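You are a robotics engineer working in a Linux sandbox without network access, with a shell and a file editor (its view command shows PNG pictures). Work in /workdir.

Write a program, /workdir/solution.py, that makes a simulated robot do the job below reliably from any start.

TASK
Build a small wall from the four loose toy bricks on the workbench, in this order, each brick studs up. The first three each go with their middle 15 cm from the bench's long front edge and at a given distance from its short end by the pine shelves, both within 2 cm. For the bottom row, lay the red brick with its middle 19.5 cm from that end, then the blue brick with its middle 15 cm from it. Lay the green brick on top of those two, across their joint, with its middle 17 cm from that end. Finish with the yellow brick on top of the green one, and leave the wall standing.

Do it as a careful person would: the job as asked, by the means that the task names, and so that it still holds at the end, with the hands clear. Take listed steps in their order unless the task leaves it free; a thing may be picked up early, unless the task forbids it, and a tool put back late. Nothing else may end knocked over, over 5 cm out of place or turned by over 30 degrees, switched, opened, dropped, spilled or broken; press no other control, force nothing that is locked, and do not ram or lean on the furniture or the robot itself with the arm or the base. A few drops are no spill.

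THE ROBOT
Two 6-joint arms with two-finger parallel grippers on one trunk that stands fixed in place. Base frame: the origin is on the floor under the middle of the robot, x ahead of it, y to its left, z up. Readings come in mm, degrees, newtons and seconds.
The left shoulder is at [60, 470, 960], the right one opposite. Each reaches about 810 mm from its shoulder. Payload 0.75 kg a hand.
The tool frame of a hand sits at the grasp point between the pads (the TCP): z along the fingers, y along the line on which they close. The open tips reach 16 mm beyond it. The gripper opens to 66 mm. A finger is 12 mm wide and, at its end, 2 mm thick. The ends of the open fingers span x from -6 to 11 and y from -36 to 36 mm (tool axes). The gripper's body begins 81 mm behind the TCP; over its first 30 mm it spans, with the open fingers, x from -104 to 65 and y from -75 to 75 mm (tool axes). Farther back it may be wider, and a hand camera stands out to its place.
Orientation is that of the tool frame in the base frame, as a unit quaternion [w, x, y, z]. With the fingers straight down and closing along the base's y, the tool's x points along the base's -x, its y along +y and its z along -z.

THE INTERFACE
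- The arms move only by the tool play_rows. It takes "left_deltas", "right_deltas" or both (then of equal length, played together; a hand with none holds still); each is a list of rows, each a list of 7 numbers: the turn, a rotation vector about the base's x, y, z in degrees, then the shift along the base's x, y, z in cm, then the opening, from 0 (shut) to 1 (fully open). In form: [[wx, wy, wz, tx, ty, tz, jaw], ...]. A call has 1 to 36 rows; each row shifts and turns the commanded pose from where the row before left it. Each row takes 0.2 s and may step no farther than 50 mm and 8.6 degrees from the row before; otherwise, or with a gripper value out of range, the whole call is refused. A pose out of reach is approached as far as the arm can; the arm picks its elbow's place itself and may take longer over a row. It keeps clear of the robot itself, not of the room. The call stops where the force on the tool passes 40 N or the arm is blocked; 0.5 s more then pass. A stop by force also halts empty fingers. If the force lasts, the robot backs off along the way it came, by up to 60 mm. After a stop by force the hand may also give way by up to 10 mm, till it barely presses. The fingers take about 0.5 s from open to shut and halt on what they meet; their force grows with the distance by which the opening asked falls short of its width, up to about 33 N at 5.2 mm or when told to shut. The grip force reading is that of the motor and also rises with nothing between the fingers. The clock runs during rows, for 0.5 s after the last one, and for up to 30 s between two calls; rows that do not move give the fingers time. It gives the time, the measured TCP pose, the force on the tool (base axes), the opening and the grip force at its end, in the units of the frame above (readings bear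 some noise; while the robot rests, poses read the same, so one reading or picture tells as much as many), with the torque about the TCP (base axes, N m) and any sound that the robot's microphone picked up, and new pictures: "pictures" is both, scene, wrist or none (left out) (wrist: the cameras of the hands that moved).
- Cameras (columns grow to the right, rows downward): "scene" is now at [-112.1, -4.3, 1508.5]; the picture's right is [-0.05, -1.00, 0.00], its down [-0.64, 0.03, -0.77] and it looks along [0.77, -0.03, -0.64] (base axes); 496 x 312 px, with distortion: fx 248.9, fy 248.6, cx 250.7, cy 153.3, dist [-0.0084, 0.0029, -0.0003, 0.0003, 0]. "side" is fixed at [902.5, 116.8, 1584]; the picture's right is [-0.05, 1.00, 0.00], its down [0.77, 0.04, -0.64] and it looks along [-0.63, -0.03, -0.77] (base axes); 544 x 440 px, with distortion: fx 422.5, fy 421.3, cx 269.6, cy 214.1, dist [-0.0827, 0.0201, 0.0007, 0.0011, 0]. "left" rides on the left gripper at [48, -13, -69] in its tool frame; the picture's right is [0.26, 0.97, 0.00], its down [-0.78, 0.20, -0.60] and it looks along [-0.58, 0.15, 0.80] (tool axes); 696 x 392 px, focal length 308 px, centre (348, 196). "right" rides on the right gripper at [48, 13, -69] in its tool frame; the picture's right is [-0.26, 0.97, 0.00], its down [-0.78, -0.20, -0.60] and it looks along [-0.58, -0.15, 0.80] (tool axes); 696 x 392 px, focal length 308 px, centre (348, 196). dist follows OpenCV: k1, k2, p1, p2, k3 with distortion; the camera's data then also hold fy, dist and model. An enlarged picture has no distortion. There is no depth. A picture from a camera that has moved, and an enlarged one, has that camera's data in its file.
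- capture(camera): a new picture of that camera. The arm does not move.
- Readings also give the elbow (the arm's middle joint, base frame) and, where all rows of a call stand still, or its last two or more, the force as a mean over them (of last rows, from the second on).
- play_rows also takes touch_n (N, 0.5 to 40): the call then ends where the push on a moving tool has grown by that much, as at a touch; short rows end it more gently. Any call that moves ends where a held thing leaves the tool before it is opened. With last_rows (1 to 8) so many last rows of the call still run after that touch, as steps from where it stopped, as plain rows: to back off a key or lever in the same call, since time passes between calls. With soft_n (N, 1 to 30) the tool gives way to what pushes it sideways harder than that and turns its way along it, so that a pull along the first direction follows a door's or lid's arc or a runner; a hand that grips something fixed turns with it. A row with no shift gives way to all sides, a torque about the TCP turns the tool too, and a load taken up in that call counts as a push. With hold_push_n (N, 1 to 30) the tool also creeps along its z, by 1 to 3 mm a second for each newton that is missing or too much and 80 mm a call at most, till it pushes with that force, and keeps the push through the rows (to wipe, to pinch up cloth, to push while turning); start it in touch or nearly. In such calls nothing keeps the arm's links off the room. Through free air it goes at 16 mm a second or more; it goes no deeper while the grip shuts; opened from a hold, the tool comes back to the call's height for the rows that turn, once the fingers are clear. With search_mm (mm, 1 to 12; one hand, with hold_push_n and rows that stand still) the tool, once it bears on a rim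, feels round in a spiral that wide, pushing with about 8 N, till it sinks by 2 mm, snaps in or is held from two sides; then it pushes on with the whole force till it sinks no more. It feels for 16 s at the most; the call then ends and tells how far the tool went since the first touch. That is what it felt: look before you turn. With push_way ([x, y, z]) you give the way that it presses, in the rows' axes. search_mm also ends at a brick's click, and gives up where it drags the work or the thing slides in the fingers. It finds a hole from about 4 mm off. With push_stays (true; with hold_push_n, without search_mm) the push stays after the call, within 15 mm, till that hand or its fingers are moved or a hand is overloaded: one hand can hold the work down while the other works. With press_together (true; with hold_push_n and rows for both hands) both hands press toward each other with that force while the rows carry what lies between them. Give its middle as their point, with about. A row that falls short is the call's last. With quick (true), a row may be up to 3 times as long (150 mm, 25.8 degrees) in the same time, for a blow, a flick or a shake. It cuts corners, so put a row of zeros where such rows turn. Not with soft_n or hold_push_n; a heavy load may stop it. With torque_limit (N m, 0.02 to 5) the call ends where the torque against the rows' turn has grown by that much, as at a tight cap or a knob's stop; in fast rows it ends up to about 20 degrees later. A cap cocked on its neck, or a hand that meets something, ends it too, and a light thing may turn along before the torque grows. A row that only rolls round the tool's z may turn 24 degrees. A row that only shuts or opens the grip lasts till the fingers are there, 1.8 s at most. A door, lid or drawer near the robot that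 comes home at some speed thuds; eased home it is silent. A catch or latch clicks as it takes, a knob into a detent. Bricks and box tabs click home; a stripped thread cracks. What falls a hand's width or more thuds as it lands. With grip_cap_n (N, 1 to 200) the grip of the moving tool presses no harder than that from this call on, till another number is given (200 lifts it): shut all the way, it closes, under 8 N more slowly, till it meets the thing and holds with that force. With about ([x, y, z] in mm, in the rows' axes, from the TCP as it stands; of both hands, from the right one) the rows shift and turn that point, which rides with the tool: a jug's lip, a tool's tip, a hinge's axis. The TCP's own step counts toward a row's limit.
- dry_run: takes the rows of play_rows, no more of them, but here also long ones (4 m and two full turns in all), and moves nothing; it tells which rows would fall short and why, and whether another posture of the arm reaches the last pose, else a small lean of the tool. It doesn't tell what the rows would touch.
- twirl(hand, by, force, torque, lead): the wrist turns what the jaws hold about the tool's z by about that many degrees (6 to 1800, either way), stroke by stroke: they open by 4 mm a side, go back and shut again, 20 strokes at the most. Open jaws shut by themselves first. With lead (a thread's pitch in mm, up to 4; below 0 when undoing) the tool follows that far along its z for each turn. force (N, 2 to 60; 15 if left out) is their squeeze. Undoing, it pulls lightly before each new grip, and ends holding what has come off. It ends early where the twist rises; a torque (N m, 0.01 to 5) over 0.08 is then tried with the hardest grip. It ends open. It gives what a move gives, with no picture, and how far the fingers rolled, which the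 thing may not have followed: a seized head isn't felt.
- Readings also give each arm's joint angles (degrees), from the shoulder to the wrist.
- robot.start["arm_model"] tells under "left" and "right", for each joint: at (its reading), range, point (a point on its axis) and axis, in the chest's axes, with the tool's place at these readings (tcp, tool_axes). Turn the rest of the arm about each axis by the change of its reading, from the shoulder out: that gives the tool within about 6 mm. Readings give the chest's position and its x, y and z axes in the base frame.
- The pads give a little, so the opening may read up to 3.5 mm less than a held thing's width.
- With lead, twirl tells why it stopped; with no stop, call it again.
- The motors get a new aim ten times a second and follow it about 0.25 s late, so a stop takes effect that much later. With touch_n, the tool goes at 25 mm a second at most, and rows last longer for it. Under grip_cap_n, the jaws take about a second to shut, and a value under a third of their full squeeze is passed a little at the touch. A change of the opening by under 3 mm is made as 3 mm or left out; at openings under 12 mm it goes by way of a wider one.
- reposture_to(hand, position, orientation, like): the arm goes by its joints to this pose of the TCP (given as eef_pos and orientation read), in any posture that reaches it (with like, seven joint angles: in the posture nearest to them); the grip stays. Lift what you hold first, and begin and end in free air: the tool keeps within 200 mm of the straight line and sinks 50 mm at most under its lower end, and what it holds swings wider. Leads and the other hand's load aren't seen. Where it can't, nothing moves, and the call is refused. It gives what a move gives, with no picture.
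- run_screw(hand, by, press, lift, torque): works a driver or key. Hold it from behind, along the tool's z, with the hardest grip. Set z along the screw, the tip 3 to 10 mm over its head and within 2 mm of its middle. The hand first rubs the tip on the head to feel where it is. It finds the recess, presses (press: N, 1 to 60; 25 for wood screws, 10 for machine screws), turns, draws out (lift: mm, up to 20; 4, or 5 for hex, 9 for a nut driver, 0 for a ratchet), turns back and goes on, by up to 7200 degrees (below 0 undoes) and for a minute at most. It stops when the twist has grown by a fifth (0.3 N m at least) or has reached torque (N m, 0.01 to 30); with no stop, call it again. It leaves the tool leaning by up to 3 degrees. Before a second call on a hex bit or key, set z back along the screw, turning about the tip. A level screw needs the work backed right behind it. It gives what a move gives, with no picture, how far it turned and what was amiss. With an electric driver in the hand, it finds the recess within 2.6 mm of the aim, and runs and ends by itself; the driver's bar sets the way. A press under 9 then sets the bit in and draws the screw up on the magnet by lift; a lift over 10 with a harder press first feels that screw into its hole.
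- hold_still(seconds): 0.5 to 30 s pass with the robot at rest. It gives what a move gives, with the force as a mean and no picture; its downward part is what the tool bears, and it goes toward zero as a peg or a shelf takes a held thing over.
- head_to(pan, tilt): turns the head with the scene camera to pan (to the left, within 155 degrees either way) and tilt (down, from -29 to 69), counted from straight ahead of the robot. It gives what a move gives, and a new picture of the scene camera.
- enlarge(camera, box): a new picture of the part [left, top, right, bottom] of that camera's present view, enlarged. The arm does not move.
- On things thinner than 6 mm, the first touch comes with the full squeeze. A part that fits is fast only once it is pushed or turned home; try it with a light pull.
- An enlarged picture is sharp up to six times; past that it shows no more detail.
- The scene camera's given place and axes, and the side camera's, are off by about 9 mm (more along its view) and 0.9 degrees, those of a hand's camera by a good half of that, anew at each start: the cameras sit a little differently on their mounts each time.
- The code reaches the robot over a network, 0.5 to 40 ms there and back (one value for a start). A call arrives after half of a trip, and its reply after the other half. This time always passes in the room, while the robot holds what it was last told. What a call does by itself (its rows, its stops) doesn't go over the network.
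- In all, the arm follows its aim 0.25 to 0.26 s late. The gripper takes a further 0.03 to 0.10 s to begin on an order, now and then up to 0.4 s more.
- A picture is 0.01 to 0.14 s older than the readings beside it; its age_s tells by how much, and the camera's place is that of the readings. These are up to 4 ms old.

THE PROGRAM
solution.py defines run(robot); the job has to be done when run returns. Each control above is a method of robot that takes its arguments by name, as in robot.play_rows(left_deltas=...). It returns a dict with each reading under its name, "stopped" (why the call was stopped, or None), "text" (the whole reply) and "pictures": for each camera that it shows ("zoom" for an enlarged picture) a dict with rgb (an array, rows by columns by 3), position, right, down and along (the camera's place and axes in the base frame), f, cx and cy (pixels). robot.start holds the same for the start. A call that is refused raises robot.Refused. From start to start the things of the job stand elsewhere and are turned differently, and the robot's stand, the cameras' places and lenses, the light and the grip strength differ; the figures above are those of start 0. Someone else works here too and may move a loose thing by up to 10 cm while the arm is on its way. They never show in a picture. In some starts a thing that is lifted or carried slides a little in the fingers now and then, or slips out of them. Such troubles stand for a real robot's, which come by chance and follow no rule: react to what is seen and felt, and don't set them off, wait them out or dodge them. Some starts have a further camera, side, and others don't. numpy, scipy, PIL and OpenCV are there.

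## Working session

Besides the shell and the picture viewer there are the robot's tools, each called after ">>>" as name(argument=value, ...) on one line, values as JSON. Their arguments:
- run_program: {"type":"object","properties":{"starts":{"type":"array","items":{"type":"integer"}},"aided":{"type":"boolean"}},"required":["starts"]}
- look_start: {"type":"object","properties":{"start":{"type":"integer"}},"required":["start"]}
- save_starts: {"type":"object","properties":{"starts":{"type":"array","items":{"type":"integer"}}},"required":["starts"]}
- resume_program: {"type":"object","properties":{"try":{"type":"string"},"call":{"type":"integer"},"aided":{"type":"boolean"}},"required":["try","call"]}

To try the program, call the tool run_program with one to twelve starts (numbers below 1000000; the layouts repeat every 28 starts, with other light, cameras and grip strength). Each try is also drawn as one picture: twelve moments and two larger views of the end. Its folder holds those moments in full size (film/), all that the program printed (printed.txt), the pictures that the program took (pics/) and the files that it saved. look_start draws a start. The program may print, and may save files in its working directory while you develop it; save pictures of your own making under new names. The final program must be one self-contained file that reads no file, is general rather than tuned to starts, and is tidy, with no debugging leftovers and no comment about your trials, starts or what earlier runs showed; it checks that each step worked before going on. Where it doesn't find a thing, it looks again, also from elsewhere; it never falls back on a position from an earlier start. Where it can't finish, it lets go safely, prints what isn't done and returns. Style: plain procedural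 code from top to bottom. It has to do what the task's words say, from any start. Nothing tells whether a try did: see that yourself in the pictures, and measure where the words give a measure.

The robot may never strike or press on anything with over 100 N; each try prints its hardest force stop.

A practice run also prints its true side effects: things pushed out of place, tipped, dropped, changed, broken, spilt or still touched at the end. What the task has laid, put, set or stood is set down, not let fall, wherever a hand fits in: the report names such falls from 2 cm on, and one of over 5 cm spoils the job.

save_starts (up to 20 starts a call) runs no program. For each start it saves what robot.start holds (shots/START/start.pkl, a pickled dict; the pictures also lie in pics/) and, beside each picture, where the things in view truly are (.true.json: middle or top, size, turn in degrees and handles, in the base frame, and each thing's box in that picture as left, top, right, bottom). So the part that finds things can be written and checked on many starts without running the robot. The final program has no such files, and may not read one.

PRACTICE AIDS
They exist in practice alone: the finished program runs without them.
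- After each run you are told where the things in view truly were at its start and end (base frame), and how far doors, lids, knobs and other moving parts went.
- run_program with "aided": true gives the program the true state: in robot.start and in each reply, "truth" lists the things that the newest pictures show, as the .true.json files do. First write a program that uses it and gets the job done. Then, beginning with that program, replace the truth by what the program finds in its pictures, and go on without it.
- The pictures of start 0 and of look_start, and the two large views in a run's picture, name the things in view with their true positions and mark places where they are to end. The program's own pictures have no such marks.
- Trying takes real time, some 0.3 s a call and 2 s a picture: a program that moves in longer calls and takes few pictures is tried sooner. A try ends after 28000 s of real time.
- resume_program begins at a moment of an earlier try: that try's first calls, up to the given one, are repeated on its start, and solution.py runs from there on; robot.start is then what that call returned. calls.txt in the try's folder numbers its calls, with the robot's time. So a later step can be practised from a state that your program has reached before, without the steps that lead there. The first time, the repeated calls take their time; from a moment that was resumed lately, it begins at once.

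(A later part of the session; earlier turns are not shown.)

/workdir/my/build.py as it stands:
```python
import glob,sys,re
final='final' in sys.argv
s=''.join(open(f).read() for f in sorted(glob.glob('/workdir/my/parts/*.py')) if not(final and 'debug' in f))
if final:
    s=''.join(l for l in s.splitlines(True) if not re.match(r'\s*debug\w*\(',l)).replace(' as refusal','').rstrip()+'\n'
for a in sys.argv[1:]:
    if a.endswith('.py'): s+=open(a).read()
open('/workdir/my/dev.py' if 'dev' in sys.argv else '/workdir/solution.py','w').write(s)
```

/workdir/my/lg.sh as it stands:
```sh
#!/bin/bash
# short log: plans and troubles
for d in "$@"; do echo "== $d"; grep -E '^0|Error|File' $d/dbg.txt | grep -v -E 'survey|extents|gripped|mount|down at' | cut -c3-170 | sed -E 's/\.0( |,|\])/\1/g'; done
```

>>> run_program(starts=[112,114,115,116,117,118,119,120,121,123])

```text
start 112: the program ran to its end; ended at 277 s after 163 calls; force stops 0; side effects: none; picture: runs/038_start112/film.png
truly, at the start (base frame, mm): building block middle [652.0, 140.0, 867.0], turned 139.0 degrees; building block middle [508.0, -1.0, 867.0], turned 44.0 degrees; building block middle [414.0, 66.0, 867.0], turned 137.0 degrees; building block middle [311.0, 88.0, 867.0], turned -16.0 degrees; wood screw middle [548.0, -131.0, 898.0], slid to 0.0 (shut 0.0, open 15.0); batten with a screw middle [548.0, -131.0, 877.0], turned -135.0 degrees; orange-banded battery pack middle [589.0, -23.0, 885.0], turned -135.0 degrees; cordless driver trigger middle [640.0, -100.0, 885.0], slid to -0.0 (shut 0.0, open 8.0); cordless driver chuck middle [624.0, -175.0, 885.0], turned to 0.0 degrees (shut 0.0, open 360.0); cordless driver middle [638.0, -94.0, 885.0], turned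 -135.0 degrees; white-banded battery pack middle [689.0, -251.0, 880.0], turned -135.0 degrees
truly, at the end (base frame, mm): building block middle [509.0, 89.0, 867.0], turned -134.0 degrees; bare front strip of the workbench top [1096.0, 714.0, 860.0], turned -135.0 degrees; building block middle [479.0, 57.0, 867.0], turned 45.0 degrees; building block middle [496.0, 73.0, 881.0], turned -135.0 degrees; building block middle [496.0, 72.0, 895.0], turned 45.0 degrees; wood screw middle [548.0, -131.0, 898.0], slid to 0.0 (shut 0.0, open 15.0); batten with a screw middle [548.0, -131.0, 877.0], turned -135.0 degrees; cordless driver chuck middle [624.0, -175.0, 885.0], turned to 0.0 degrees (shut 0.0, open 360.0); building block middle [538.0, -603.0, 1091.0], turned -125.0 degrees; building block middle [508.0, -570.0, 811.0], turned -126.0 degrees; building block middle [545.0, -536.0, 811.0], turned -136.0 degrees; building block middle [469.0, -608.0, 811.0], turned -142.0 degrees; building block middle [611.0, -526.0, 1091.0], turned -145.0 degrees
truly, parts that move: wood screw slides from 0 (shut) to 15 (open) mm: 0 at the start, 0 to 0 on the way, 0 at the end; cordless driver trigger slides from 0 (shut) to 8 (open) mm: -0 at the start, -0 to -0 on the way, -0 at the end; cordless driver chuck turns from 0 (shut) to 360 (open) degrees: 0 at the start, 0 to 0 on the way, 0 at the end; battery charger drain key slides from 0 (shut) to 3 (open) mm: -0 at the start, -0 to -0 on the way, -0 at the end; bench drawer marked drivers slides from 0 (shut) to 464 (open) mm: 0 at the start, 0 to 0 on the way, 0 at the end; battery tester test key slides from 0 (shut) to 3 (open) mm: -0 at the start, -0 to -0 on the way, -0 at the end
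red: row 1, 19.4 cm from the end, 15.3 cm from the front
blue: row 1, 14.9 cm from the end, 15.4 cm from the front
green: row 2, 17.3 cm from the end, 15.5 cm from the front
yellow: row 3, 17.2 cm from the end, 15.5 cm from the front

start 114: the program ran to its end; ended at 214 s after 138 calls; force stops 0; side effects: none; picture: runs/038_start114/film.png
truly, at the start (base frame, mm): building block middle [614.0, 228.0, 867.0], turned 74.0 degrees; building block middle [447.0, -4.0, 867.0], turned -81.0 degrees; building block middle [433.0, 143.0, 867.0], turned 12.0 degrees; building block middle [483.0, 73.0, 867.0], turned 65.0 degrees; wood screw middle [583.0, -166.0, 898.0], slid to 0.0 (shut 0.0, open 15.0); batten with a screw middle [583.0, -166.0, 877.0], turned -135.0 degrees; orange-banded battery pack middle [624.0, -58.0, 885.0], turned -135.0 degrees; cordless driver trigger middle [675.0, -135.0, 885.0], slid to -0.0 (shut 0.0, open 8.0); cordless driver chuck middle [659.0, -211.0, 885.0], turned to 0.0 degrees (shut 0.0, open 360.0); cordless driver middle [674.0, -129.0, 885.0], turned -135.0 degrees
truly, at the end (base frame, mm): building block middle [545.0, 56.0, 867.0], turned 45.0 degrees; bare front strip of the workbench top [1131.0, 679.0, 860.0], turned -135.0 degrees; building block middle [514.0, 27.0, 867.0], turned -135.0 degrees; building block middle [530.0, 40.0, 881.0], turned 45.0 degrees; building block middle [531.0, 39.0, 895.0], turned 45.0 degrees; wood screw middle [583.0, -166.0, 898.0], slid to 0.0 (shut 0.0, open 15.0); batten with a screw middle [583.0, -166.0, 877.0], turned -135.0 degrees
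truly, parts that move: wood screw slides from 0 (shut) to 15 (open) mm: 0 at the start, 0 to 0 on the way, 0 at the end; cordless driver trigger slides from 0 (shut) to 8 (open) mm: -0 at the start, -0 to -0 on the way, -0 at the end; cordless driver chuck turns from 0 (shut) to 360 (open) degrees: 0 at the start, 0 to 0 on the way, 0 at the end; battery charger drain key slides from 0 (shut) to 3 (open) mm: -0 at the start, -0 to -0 on the way, -0 at the end; bench drawer marked drivers slides from 0 (shut) to 464 (open) mm: 0 at the start, 0 to 0 on the way, 0 at the end; battery tester test key slides from 0 (shut) to 3 (open) mm: -0 at the start, -0 to -0 on the way, -0 at the end
red: row 1, 19.5 cm from the end, 15.2 cm from the front
blue: row 1, 15.2 cm from the end, 15.1 cm from the front
green: row 2, 17.3 cm from the end, 15.3 cm from the front
yellow: row 3, 17.4 cm from the end, 15.4 cm from the front

start 115: the program ran to its end; ended at 247 s after 159 calls; force stops 0; side effects: none; picture: runs/038_start115/film.png
truly, at the start (base frame, mm): building block middle [596.0, 131.0, 867.0], turned -28.0 degrees; building block middle [370.0, 60.0, 867.0], turned -17.0 degrees; building block middle [467.0, 240.0, 867.0], turned -123.0 degrees; building block middle [423.0, 127.0, 867.0], turned -94.0 degrees; wood screw middle [548.0, -131.0, 898.0], slid to 0.0 (shut 0.0, open 15.0); batten with a screw middle [548.0, -131.0, 877.0], turned -135.0 degrees; orange-banded battery pack middle [589.0, -23.0, 885.0], turned -135.0 degrees; cordless driver trigger middle [640.0, -100.0, 885.0], slid to -0.0 (shut 0.0, open 8.0); cordless driver chuck middle [624.0, -175.0, 885.0], turned to 0.0 degrees (shut 0.0, open 360.0); cordless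 driver middle [638.0, -94.0, 885.0], turned -135.0 degrees; white-banded battery pack middle [689.0, -251.0, 880.0], turned -135.0 degrees; bench drawer marked drivers middle [654.0, 53.0, 704.0], slid to 0.0 (shut 0.0, open 464.0)
truly, at the end (base frame, mm): building block middle [510.0, 89.0, 867.0], turned 45.0 degrees; bare front strip of the workbench top [1096.0, 714.0, 860.0], turned -135.0 degrees; building block middle [477.0, 56.0, 867.0], turned 45.0 degrees; building block middle [495.0, 71.0, 881.0], turned -135.0 degrees; building block middle [496.0, 69.0, 895.0], turned -135.0 degrees; wood screw middle [548.0, -131.0, 898.0], slid to 0.0 (shut 0.0, open 15.0); batten with a screw middle [548.0, -131.0, 877.0], turned -135.0 degrees; cordless driver chuck middle [624.0, -175.0, 885.0], turned to 0.0 degrees (shut 0.0, open 360.0); building block middle [538.0, -603.0, 1091.0], turned -125.0 degrees; building block middle [545.0, -536.0, 811.0], turned -136.0 degrees; building block middle [611.0, -526.0, 1091.0], turned -145.0 degrees
truly, parts that move: wood screw slides from 0 (shut) to 15 (open) mm: 0 at the start, 0 to 0 on the way, 0 at the end; cordless driver trigger slides from 0 (shut) to 8 (open) mm: -0 at the start, -0 to -0 on the way, -0 at the end; cordless driver chuck turns from 0 (shut) to 360 (open) degrees: 0 at the start, 0 to 0 on the way, 0 at the end; bench drawer marked drivers slides from 0 (shut) to 464 (open) mm: 0 at the start, 0 to 0 on the way, 0 at the end; battery charger drain key slides from 0 (shut) to 3 (open) mm: -0 at the start, -0 to -0 on the way, -0 at the end
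red: row 1, 19.4 cm from the end, 15.3 cm from the front
blue: row 1, 14.7 cm from the end, 15.3 cm from the front
green: row 2, 17.0 cm from the end, 15.5 cm from the front
yellow: row 3, 17.0 cm from the end, 15.7 cm from the front

start 116: the program ran to its end; ended at 265 s after 164 calls; force stops 0; side effects: none; picture: runs/038_start116/film.png
truly, at the start (base frame, mm): building block middle [643.0, 171.0, 867.0], turned -21.0 degrees; bare front strip of the workbench top [1131.0, 679.0, 860.0], turned -135.0 degrees; building block middle [449.0, 26.0, 867.0], turned 179.0 degrees; building block middle [443.0, 92.0, 867.0], turned 29.0 degrees; building block middle [387.0, 42.0, 867.0], turned -149.0 degrees; wood screw middle [583.0, -166.0, 898.0], slid to 0.0 (shut 0.0, open 15.0); batten with a screw middle [583.0, -166.0, 877.0], turned -135.0 degrees; orange-banded battery pack middle [624.0, -58.0, 885.0], turned -135.0 degrees; cordless driver trigger middle [675.0, -135.0, 885.0], slid to -0.0 (shut 0.0, open 8.0); cordless driver chuck middle [659.0, -211.0, 885.0], turned to 0.0 degrees (shut 0.0, open 360.0); cordless driver middle [674.0, -129.0, 885.0], turned -135.0 degrees
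truly, at the end (base frame, mm): building block middle [545.0, 55.0, 867.0], turned 45.0 degrees; bare front strip of the workbench top [1131.0, 679.0, 860.0], turned -135.0 degrees; building block middle [514.0, 23.0, 867.0], turned -135.0 degrees; building block middle [530.0, 40.0, 881.0], turned 45.0 degrees; building block middle [530.0, 39.0, 895.0], turned -135.0 degrees; wood screw middle [583.0, -166.0, 898.0], slid to 0.0 (shut 0.0, open 15.0); batten with a screw middle [583.0, -166.0, 877.0], turned -135.0 degrees; cordless driver chuck middle [659.0, -211.0, 885.0], turned to 0.0 degrees (shut 0.0, open 360.0)
truly, parts that move: wood screw slides from 0 (shut) to 15 (open) mm: 0 at the start, 0 to 0 on the way, 0 at the end; cordless driver trigger slides from 0 (shut) to 8 (open) mm: -0 at the start, -0 to -0 on the way, -0 at the end; cordless driver chuck turns from 0 (shut) to 360 (open) degrees: 0 at the start, 0 to 0 on the way, 0 at the end; bench drawer marked drivers slides from 0 (shut) to 464 (open) mm: 0 at the start, 0 to 0 on the way, 0 at the end; battery charger drain key slides from 0 (shut) to 3 (open) mm: -0 at the start, -0 to -0 on the way, -0 at the end; battery tester test key slides from 0 (shut) to 3 (open) mm: -0 at the start, -0 to -0 on the way, -0 at the end
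red: row 1, 19.5 cm from the end, 15.3 cm from the front
blue: row 1, 15.0 cm from the end, 15.3 cm from the front
green: row 2, 17.3 cm from the end, 15.3 cm from the front
yellow: row 3, 17.2 cm from the end, 15.3 cm from the front

start 117: the program ran to its end; ended at 223 s after 138 calls; force stops 0; side effects: none; picture: runs/038_start117/film.png
truly, at the start (base frame, mm): building block middle [539.0, 133.0, 867.0], turned 115.0 degrees; building block middle [547.0, -42.0, 867.0], turned 54.0 degrees; building block middle [647.0, 173.0, 867.0], turned -140.0 degrees; building block middle [440.0, 76.0, 867.0], turned 85.0 degrees; wood screw middle [583.0, -166.0, 898.0], slid to 0.0 (shut 0.0, open 15.0); batten with a screw middle [583.0, -166.0, 877.0], turned -135.0 degrees; orange-banded battery pack middle [624.0, -58.0, 885.0], turned -135.0 degrees; cordless driver trigger middle [675.0, -135.0, 885.0], slid to -0.0 (shut 0.0, open 8.0)
truly, at the end (base frame, mm): building block middle [542.0, 55.0, 867.0], turned 44.0 degrees; bare front strip of the workbench top [1131.0, 679.0, 860.0], turned -135.0 degrees; building block middle [512.0, 24.0, 867.0], turned 45.0 degrees; building block middle [528.0, 37.0, 881.0], turned -135.0 degrees; building block middle [529.0, 37.0, 895.0], turned 45.0 degrees; wood screw middle [583.0, -166.0, 898.0], slid to 0.0 (shut 0.0, open 15.0); batten with a screw middle [583.0, -166.0, 877.0], turned -135.0 degrees
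truly, parts that move: wood screw slides from 0 (shut) to 15 (open) mm: 0 at the start, 0 to 0 on the way, 0 at the end; cordless driver trigger slides from 0 (shut) to 8 (open) mm: -0 at the start, -0 to -0 on the way, -0 at the end; cordless driver chuck turns from 0 (shut) to 360 (open) degrees: 0 at the start, 0 to 0 on the way, 0 at the end; bench drawer marked drivers slides from 0 (shut) to 464 (open) mm: 0 at the start, 0 to 0 on the way, 0 at the end; battery charger drain key slides from 0 (shut) to 3 (open) mm: -0 at the start, -0 to -0 on the way, -0 at the end; battery tester test key slides from 0 (shut) to 3 (open) mm: -0 at the start, -0 to -0 on the way, -0 at the end
red: row 1, 19.3 cm from the end, 15.1 cm from the front
blue: row 1, 15.0 cm from the end, 15.1 cm from the front
green: row 2, 17.0 cm from the end, 15.3 cm from the front
yellow: row 3, 17.0 cm from the end, 15.4 cm from the front

start 118: the program ran to its end; ended at 241 s after 151 calls; force stops 0; side effects: none; picture: runs/038_start118/film.png
truly, at the start (base frame, mm): building block middle [642.0, 79.0, 867.0], turned -111.0 degrees; building block middle [473.0, -60.0, 867.0], turned 159.0 degrees; building block middle [598.0, 264.0, 867.0], turned 164.0 degrees; building block middle [437.0, 55.0, 867.0], turned -17.0 degrees; wood screw middle [583.0, -166.0, 898.0], slid to 0.0 (shut 0.0, open 15.0); batten with a screw middle [583.0, -166.0, 877.0], turned -135.0 degrees; orange-banded battery pack middle [624.0, -58.0, 885.0], turned -135.0 degrees; cordless driver chuck middle [659.0, -211.0, 885.0], turned to 0.0 degrees (shut 0.0, open 360.0); cordless driver trigger middle [675.0, -135.0, 885.0], slid to -0.0 (shut 0.0, open 8.0); cordless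 driver middle [674.0, -129.0, 885.0], turned -135.0 degrees; white-banded battery pack middle [725.0, -286.0, 880.0], turned -135.0 degrees
truly, at the end (base frame, mm): building block middle [546.0, 55.0, 867.0], turned -135.0 degrees; bare front strip of the workbench top [1131.0, 679.0, 860.0], turned -135.0 degrees; building block middle [513.0, 24.0, 867.0], turned -135.0 degrees; building block middle [530.0, 39.0, 881.0], turned -135.0 degrees; building block middle [530.0, 39.0, 895.0], turned 45.0 degrees; wood screw middle [583.0, -166.0, 898.0], slid to 0.0 (shut 0.0, open 15.0); batten with a screw middle [583.0, -166.0, 877.0], turned -135.0 degrees; cordless driver chuck middle [659.0, -211.0, 885.0], turned to 0.0 degrees (shut 0.0, open 360.0)
truly, parts that move: wood screw slides from 0 (shut) to 15 (open) mm: 0 at the start, 0 to 0 on the way, 0 at the end; cordless driver chuck turns from 0 (shut) to 360 (open) degrees: 0 at the start, 0 to 0 on the way, 0 at the end; cordless driver trigger slides from 0 (shut) to 8 (open) mm: -0 at the start, -0 to -0 on the way, -0 at the end; battery charger drain key slides from 0 (shut) to 3 (open) mm: -0 at the start, -0 to -0 on the way, -0 at the end; bench drawer marked drivers slides from 0 (shut) to 464 (open) mm: 0 at the start, 0 to 0 on the way, 0 at the end
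red: row 1, 19.6 cm from the end, 15.3 cm from the front
blue: row 1, 15.0 cm from the end, 15.2 cm from the front
green: row 2, 17.3 cm from the end, 15.3 cm from the front
yellow: row 3, 17.3 cm from the end, 15.3 cm from the front

start 119: the program ran to its end; ended at 269 s after 168 calls; force stops 0; side effects: none; picture: runs/038_start119/film.png
truly, at the start (base frame, mm): building block middle [506.0, 260.0, 867.0], turned 39.0 degrees; building block middle [419.0, 39.0, 867.0], turned 45.0 degrees; building block middle [437.0, 205.0, 867.0], turned 109.0 degrees; building block middle [343.0, 118.0, 867.0], turned -54.0 degrees; wood screw middle [583.0, -95.0, 898.0], slid to 0.0 (shut 0.0, open 15.0); batten with a screw middle [583.0, -95.0, 877.0], turned -135.0 degrees; orange-banded battery pack middle [624.0, 12.0, 885.0], turned -135.0 degrees; cordless driver chuck middle [659.0, -140.0, 885.0], turned to 0.0 degrees (shut 0.0, open 360.0); cordless driver trigger middle [675.0, -64.0, 885.0], slid to -0.0 (shut 0.0, open 8.0); cordless driver middle [674.0, -58.0, 885.0], turned -135.0 degrees; white-banded battery pack middle [725.0, -216.0, 880.0], turned -135.0 degrees
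truly, at the end (base frame, mm): building block middle [541.0, 125.0, 867.0], turned 45.0 degrees; bare front strip of the workbench top [1131.0, 750.0, 860.0], turned -135.0 degrees; building block middle [511.0, 90.0, 867.0], turned 45.0 degrees; building block middle [528.0, 105.0, 881.0], turned 45.0 degrees; building block middle [528.0, 105.0, 895.0], turned -135.0 degrees; wood screw middle [583.0, -95.0, 898.0], slid to 0.0 (shut 0.0, open 15.0); batten with a screw middle [583.0, -95.0, 877.0], turned -135.0 degrees; building block middle [573.0, -568.0, 1091.0], turned -125.0 degrees; building block middle [544.0, -535.0, 811.0], turned -126.0 degrees
truly, parts that move: wood screw slides from 0 (shut) to 15 (open) mm: 0 at the start, 0 to 0 on the way, 0 at the end; cordless driver chuck turns from 0 (shut) to 360 (open) degrees: 0 at the start, 0 to 0 on the way, 0 at the end; cordless driver trigger slides from 0 (shut) to 8 (open) mm: -0 at the start, -0 to -0 on the way, -0 at the end; bench drawer marked drivers slides from 0 (shut) to 464 (open) mm: 0 at the start, 0 to 0 on the way, 0 at the end; battery charger drain key slides from 0 (shut) to 3 (open) mm: -0 at the start, -0 to -0 on the way, -0 at the end
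red: row 1, 19.2 cm from the end, 15.0 cm from the front
blue: row 1, 14.7 cm from the end, 15.3 cm from the front
green: row 2, 16.9 cm from the end, 15.4 cm from the front
yellow: row 3, 16.9 cm from the end, 15.4 cm from the front

start 120: the program ran to its end; ended at 338 s after 206 calls; force stops 0; side effects: none; picture: runs/038_start120/film.png
truly, at the start (base frame, mm): building block middle [670.0, 139.0, 867.0], turned -58.0 degrees; building block middle [462.0, -71.0, 867.0], turned -94.0 degrees; building block middle [415.0, 136.0, 867.0], turned 130.0 degrees; building block middle [455.0, 153.0, 867.0], turned 151.0 degrees; wood screw middle [548.0, -131.0, 898.0], slid to 0.0 (shut 0.0, open 15.0); batten with a screw middle [548.0, -131.0, 877.0], turned -135.0 degrees; orange-banded battery pack middle [589.0, -23.0, 885.0], turned -135.0 degrees; cordless driver trigger middle [640.0, -100.0, 885.0], slid to -0.0 (shut 0.0, open 8.0); cordless driver chuck middle [624.0, -175.0, 885.0], turned to 0.0 degrees (shut 0.0, open 360.0); cordless driver middle [638.0, -94.0, 885.0], turned -135.0 degrees; white-banded battery pack middle [689.0, -251.0, 880.0], turned -135.0 degrees
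truly, at the end (base frame, mm): building block middle [507.0, 90.0, 867.0], turned -135.0 degrees; bare front strip of the workbench top [1096.0, 714.0, 860.0], turned -135.0 degrees; building block middle [478.0, 57.0, 867.0], turned 45.0 degrees; building block middle [494.0, 74.0, 881.0], turned 45.0 degrees; building block middle [495.0, 72.0, 895.0], turned -135.0 degrees; wood screw middle [548.0, -131.0, 898.0], slid to 0.0 (shut 0.0, open 15.0); batten with a screw middle [548.0, -131.0, 877.0], turned -135.0 degrees; building block middle [510.0, -574.0, 1091.0], turned -139.0 degrees; building block middle [473.0, -613.0, 1091.0], turned -144.0 degrees; cordless driver chuck middle [624.0, -175.0, 885.0], turned to 0.0 degrees (shut 0.0, open 360.0); building block middle [538.0, -603.0, 1091.0], turned -125.0 degrees; building block middle [611.0, -526.0, 1091.0], turned -145.0 degrees; building block middle [508.0, -570.0, 811.0], turned -126.0 degrees; building block middle [469.0, -608.0, 811.0], turned -142.0 degrees; building block middle [545.0, -536.0, 811.0], turned -136.0 degrees
truly, parts that move: wood screw slides from 0 (shut) to 15 (open) mm: 0 at the start, 0 to 0 on the way, 0 at the end; cordless driver trigger slides from 0 (shut) to 8 (open) mm: -0 at the start, -0 to -0 on the way, -0 at the end; cordless driver chuck turns from 0 (shut) to 360 (open) degrees: 0 at the start, 0 to 0 on the way, 0 at the end; battery charger drain key slides from 0 (shut) to 3 (open) mm: -0 at the start, -0 to -0 on the way, -0 at the end; bench drawer marked drivers slides from 0 (shut) to 464 (open) mm: 0 at the start, 0 to 0 on the way, 0 at the end; battery tester test key slides from 0 (shut) to 3 (open) mm: -0 at the start, -0 to -0 on the way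, -0 at the end
red: row 1, 19.3 cm from the end, 15.1 cm from the front
blue: row 1, 14.9 cm from the end, 15.4 cm from the front
green: row 2, 17.2 cm from the end, 15.3 cm from the front
yellow: row 3, 17.2 cm from the end, 15.5 cm from the front

start 121: the program ran to its end; ended at 219 s after 138 calls; force stops 0; side effects: none; picture: runs/038_start121/film.png
truly, at the start (base frame, mm): building block middle [607.0, 122.0, 867.0], turned 55.0 degrees; building block middle [465.0, -81.0, 867.0], turned 78.0 degrees; building block middle [518.0, 134.0, 867.0], turned 178.0 degrees; building block middle [414.0, 69.0, 867.0], turned 49.0 degrees; wood screw middle [583.0, -166.0, 898.0], slid to 0.0 (shut 0.0, open 15.0); batten with a screw middle [583.0, -166.0, 877.0], turned -135.0 degrees; orange-banded battery pack middle [624.0, -58.0, 885.0], turned -135.0 degrees; cordless driver chuck middle [659.0, -211.0, 885.0], turned to 0.0 degrees (shut 0.0, open 360.0)
truly, at the end (base frame, mm): building block middle [545.0, 54.0, 867.0], turned 45.0 degrees; bare front strip of the workbench top [1131.0, 679.0, 860.0], turned -135.0 degrees; building block middle [514.0, 25.0, 867.0], turned 45.0 degrees; building block middle [530.0, 39.0, 881.0], turned -135.0 degrees; building block middle [530.0, 38.0, 895.0], turned 45.0 degrees; wood screw middle [583.0, -166.0, 898.0], slid to 0.0 (shut 0.0, open 15.0); batten with a screw middle [583.0, -166.0, 877.0], turned -135.0 degrees; cordless driver chuck middle [659.0, -211.0, 885.0], turned to 0.0 degrees (shut 0.0, open 360.0)
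truly, parts that move: wood screw slides from 0 (shut) to 15 (open) mm: 0 at the start, 0 to 0 on the way, 0 at the end; cordless driver chuck turns from 0 (shut) to 360 (open) degrees: 0 at the start, 0 to 0 on the way, 0 at the end; cordless driver trigger slides from 0 (shut) to 8 (open) mm: -0 at the start, -0 to -0 on the way, -0 at the end; battery charger drain key slides from 0 (shut) to 3 (open) mm: -0 at the start, -0 to -0 on the way, -0 at the end; bench drawer marked drivers slides from 0 (shut) to 464 (open) mm: 0 at the start, 0 to 0 on the way, 0 at the end
red: row 1, 19.3 cm from the end, 15.2 cm from the front
blue: row 1, 15.0 cm from the end, 15.1 cm from the front
green: row 2, 17.2 cm from the end, 15.2 cm from the front
yellow: row 3, 17.1 cm from the end, 15.3 cm from the front

start 123: the program ran to its end; ended at 324 s after 200 calls; force stops 0; side effects: none; picture: runs/038_start123/film.png
truly, at the start (base frame, mm): building block middle [571.0, -8.0, 867.0], turned 66.0 degrees; building block middle [530.0, -88.0, 867.0], turned 70.0 degrees; building block middle [591.0, 270.0, 867.0], turned 162.0 degrees; building block middle [482.0, 107.0, 867.0], turned 74.0 degrees; wood screw middle [583.0, -166.0, 898.0], slid to 0.0 (shut 0.0, open 15.0); batten with a screw middle [583.0, -166.0, 877.0], turned -135.0 degrees; orange-banded battery pack middle [624.0, -58.0, 885.0], turned -135.0 degrees; cordless driver trigger middle [675.0, -135.0, 885.0], slid to -0.0 (shut 0.0, open 8.0); cordless driver chuck middle [659.0, -211.0, 885.0], turned to 0.0 degrees (shut 0.0, open 360.0); cordless driver middle [674.0, -129.0, 885.0], turned -135.0 degrees
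truly, at the end (base frame, mm): building block middle [546.0, 56.0, 867.0], turned 46.0 degrees; bare front strip of the workbench top [1131.0, 679.0, 860.0], turned -135.0 degrees; building block middle [515.0, 22.0, 867.0], turned -135.0 degrees; building block middle [531.0, 37.0, 881.0], turned -135.0 degrees; building block middle [531.0, 36.0, 895.0], turned 46.0 degrees; wood screw middle [583.0, -166.0, 898.0], slid to 0.0 (shut 0.0, open 15.0); batten with a screw middle [583.0, -166.0, 877.0], turned -135.0 degrees; building block middle [580.0, -570.0, 1091.0], turned -137.0 degrees
truly, parts that move: wood screw slides from 0 (shut) to 15 (open) mm: 0 at the start, 0 to 0 on the way, 0 at the end; cordless driver trigger slides from 0 (shut) to 8 (open) mm: -0 at the start, -0 to -0 on the way, -0 at the end; cordless driver chuck turns from 0 (shut) to 360 (open) degrees: 0 at the start, 0 to 0 on the way, 0 at the end; bench drawer marked drivers slides from 0 (shut) to 464 (open) mm: 0 at the start, 0 to 0 on the way, 0 at the end; battery charger drain key slides from 0 (shut) to 3 (open) mm: -0 at the start, -0 to -0 on the way, -0 at the end; battery tester test key slides from 0 (shut) to 3 (open) mm: -0 at the start, -0 to -0 on the way, -0 at the end
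red: row 1, 19.6 cm from the end, 15.2 cm from the front
blue: row 1, 14.9 cm from the end, 15.5 cm from the front
green: row 2, 17.2 cm from the end, 15.5 cm from the front
yellow: row 3, 17.1 cm from the end, 15.6 cm from the front
```

```bash
cd /workdir && cp solution.py my/good_038.py; my/lg.sh runs/038_* | grep -v -E "PLAN|pushed|cpu" | cut -c1-140; grep -h "down at" runs/038_*/dbg.txt | sed -E 's/.*\[(.*)\].*/\1/' | awk '{z=$3; r=z-14*int((z+7)/14); print r}' | sort -n | sed -n '1p;$p'; python3 my/build.py final && python3 my/lint.py && python3 -c "import ast;ast.parse(open('solution.py').read())" && cp solution.py my/final_1.py && grep -n "#" solution.py | grep -v -- "-----" | cut -c1-170
```

```text
== runs/038_start112
== runs/038_start114
== runs/038_start115
== runs/038_start116
== runs/038_start117
== runs/038_start118
193.4 REFOUND yellow [30.2 57.7  0. ] 0
193.4 PICK: seen True [-63.1 -56.8  29.    1.4   0.    3.1]
193.4 MOVE FAILED None 52.8
== runs/038_start119
 34.4 REFOUND red [326.6  42.   -0. ] 0
 34.4 PICK: seen True [-12.4  64.5   4.5   0.2  -0.    0.9]
 34.4 MOVE FAILED None 66.0
== runs/038_start120
 59.7    grip change [ 0.7  0.  -3.4 -0.  -3.4  0.1] width 18.9
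165.7    grip change [-0.1  0.1 -3.   1.8  0.6 -0.7] width 38.9
== runs/038_start121
== runs/038_start123
-0.3
1.4
keys never read {'green', 'yellow'}
1645 lines
15:# The task: order, distances from the bench's short end and front edge, and row of each brick.
21:# A brick's frame lies in the middle of its underside, x along it and z toward the studs.
24:# Turns that put a brick on each of its faces, studs up first, and turns of a brick that leans on something.
27:LEAST_LEAN = 13.0  # a brick that rests on another leans more than this
29:USUAL_BENCH_HEIGHT = 850.0  # a first guess only; the height is measured
30:ROUNDING = 6.0  # the top's front edge is rounded: it turns dark this far beyond where the flat ends
32:SHELF_SETBACK = 350  # past the short end, the hand stays nearer to the front than this, clear of the shelves
33:MAP_SIZE, MAP_RIM = (760, 600), 150  # the plan of the bench top, and how far it extends past the edges
34:TIP = np.array([4.0, 0.0, 14.0])  # the point between the fingertips, in the tool frame
35:FINGER_TAPER = 0.445  # the slope of a finger's outer face
36:HAND_SIGHT = 270.0  # from farther off, a hand's camera can't tell a brick from another thing of its colour
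38:JAW_ROOM = 13.0  # how much wider than the brick the fingers come down
39:SHUT_FINGER = 5.0  # how thick a finger is where it meets a brick's top edge
40:FINGER_ROOM = 8.0  # how much wider the joint is left while a finger is in it
41:SKEWS = (0, -10, 10, -20, 20)  # at the limit of reach the fingers may come askew and turn the brick as they shut
42:EXTRA_MOVE = 2.5  # what the planner counts for putting a brick down and gripping it anew
43:SWEEP = 32.0  # how far a finger sweeps to bring a brick nearer that can't be gripped
45:SLOPE = 0.7  # the hand comes down moving outward by this share, so that no joint stops and sticks
46:# Where friction and weight leave each joint, relative to its command, after moving up or down.
49:# The filter's state: joint and tool errors of each arm, the head camera's error,
50:# the bench's corner (x, y, z, yaw), and each brick's offset from where it was last put or found.
56:# Poses are 4 x 4 matrices, lengths are in mm and angles in degrees.
224:    coolness = (rgb[..., 2] - rgb[..., 0]) / (rgb[..., 2] + rgb[..., 0] + 10)  # in warm light, shaded blue is black
825:    least_score = 0.85 if view["arm"] else 0.55  # a hand's camera also sees coloured things beyond the bench
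1088:    stretch = 3 * ramp(elbow, 50, 22) ** 2 + 12 * ramp(elbow, 34, 14)  # stretched out, friction reads as a large force
```

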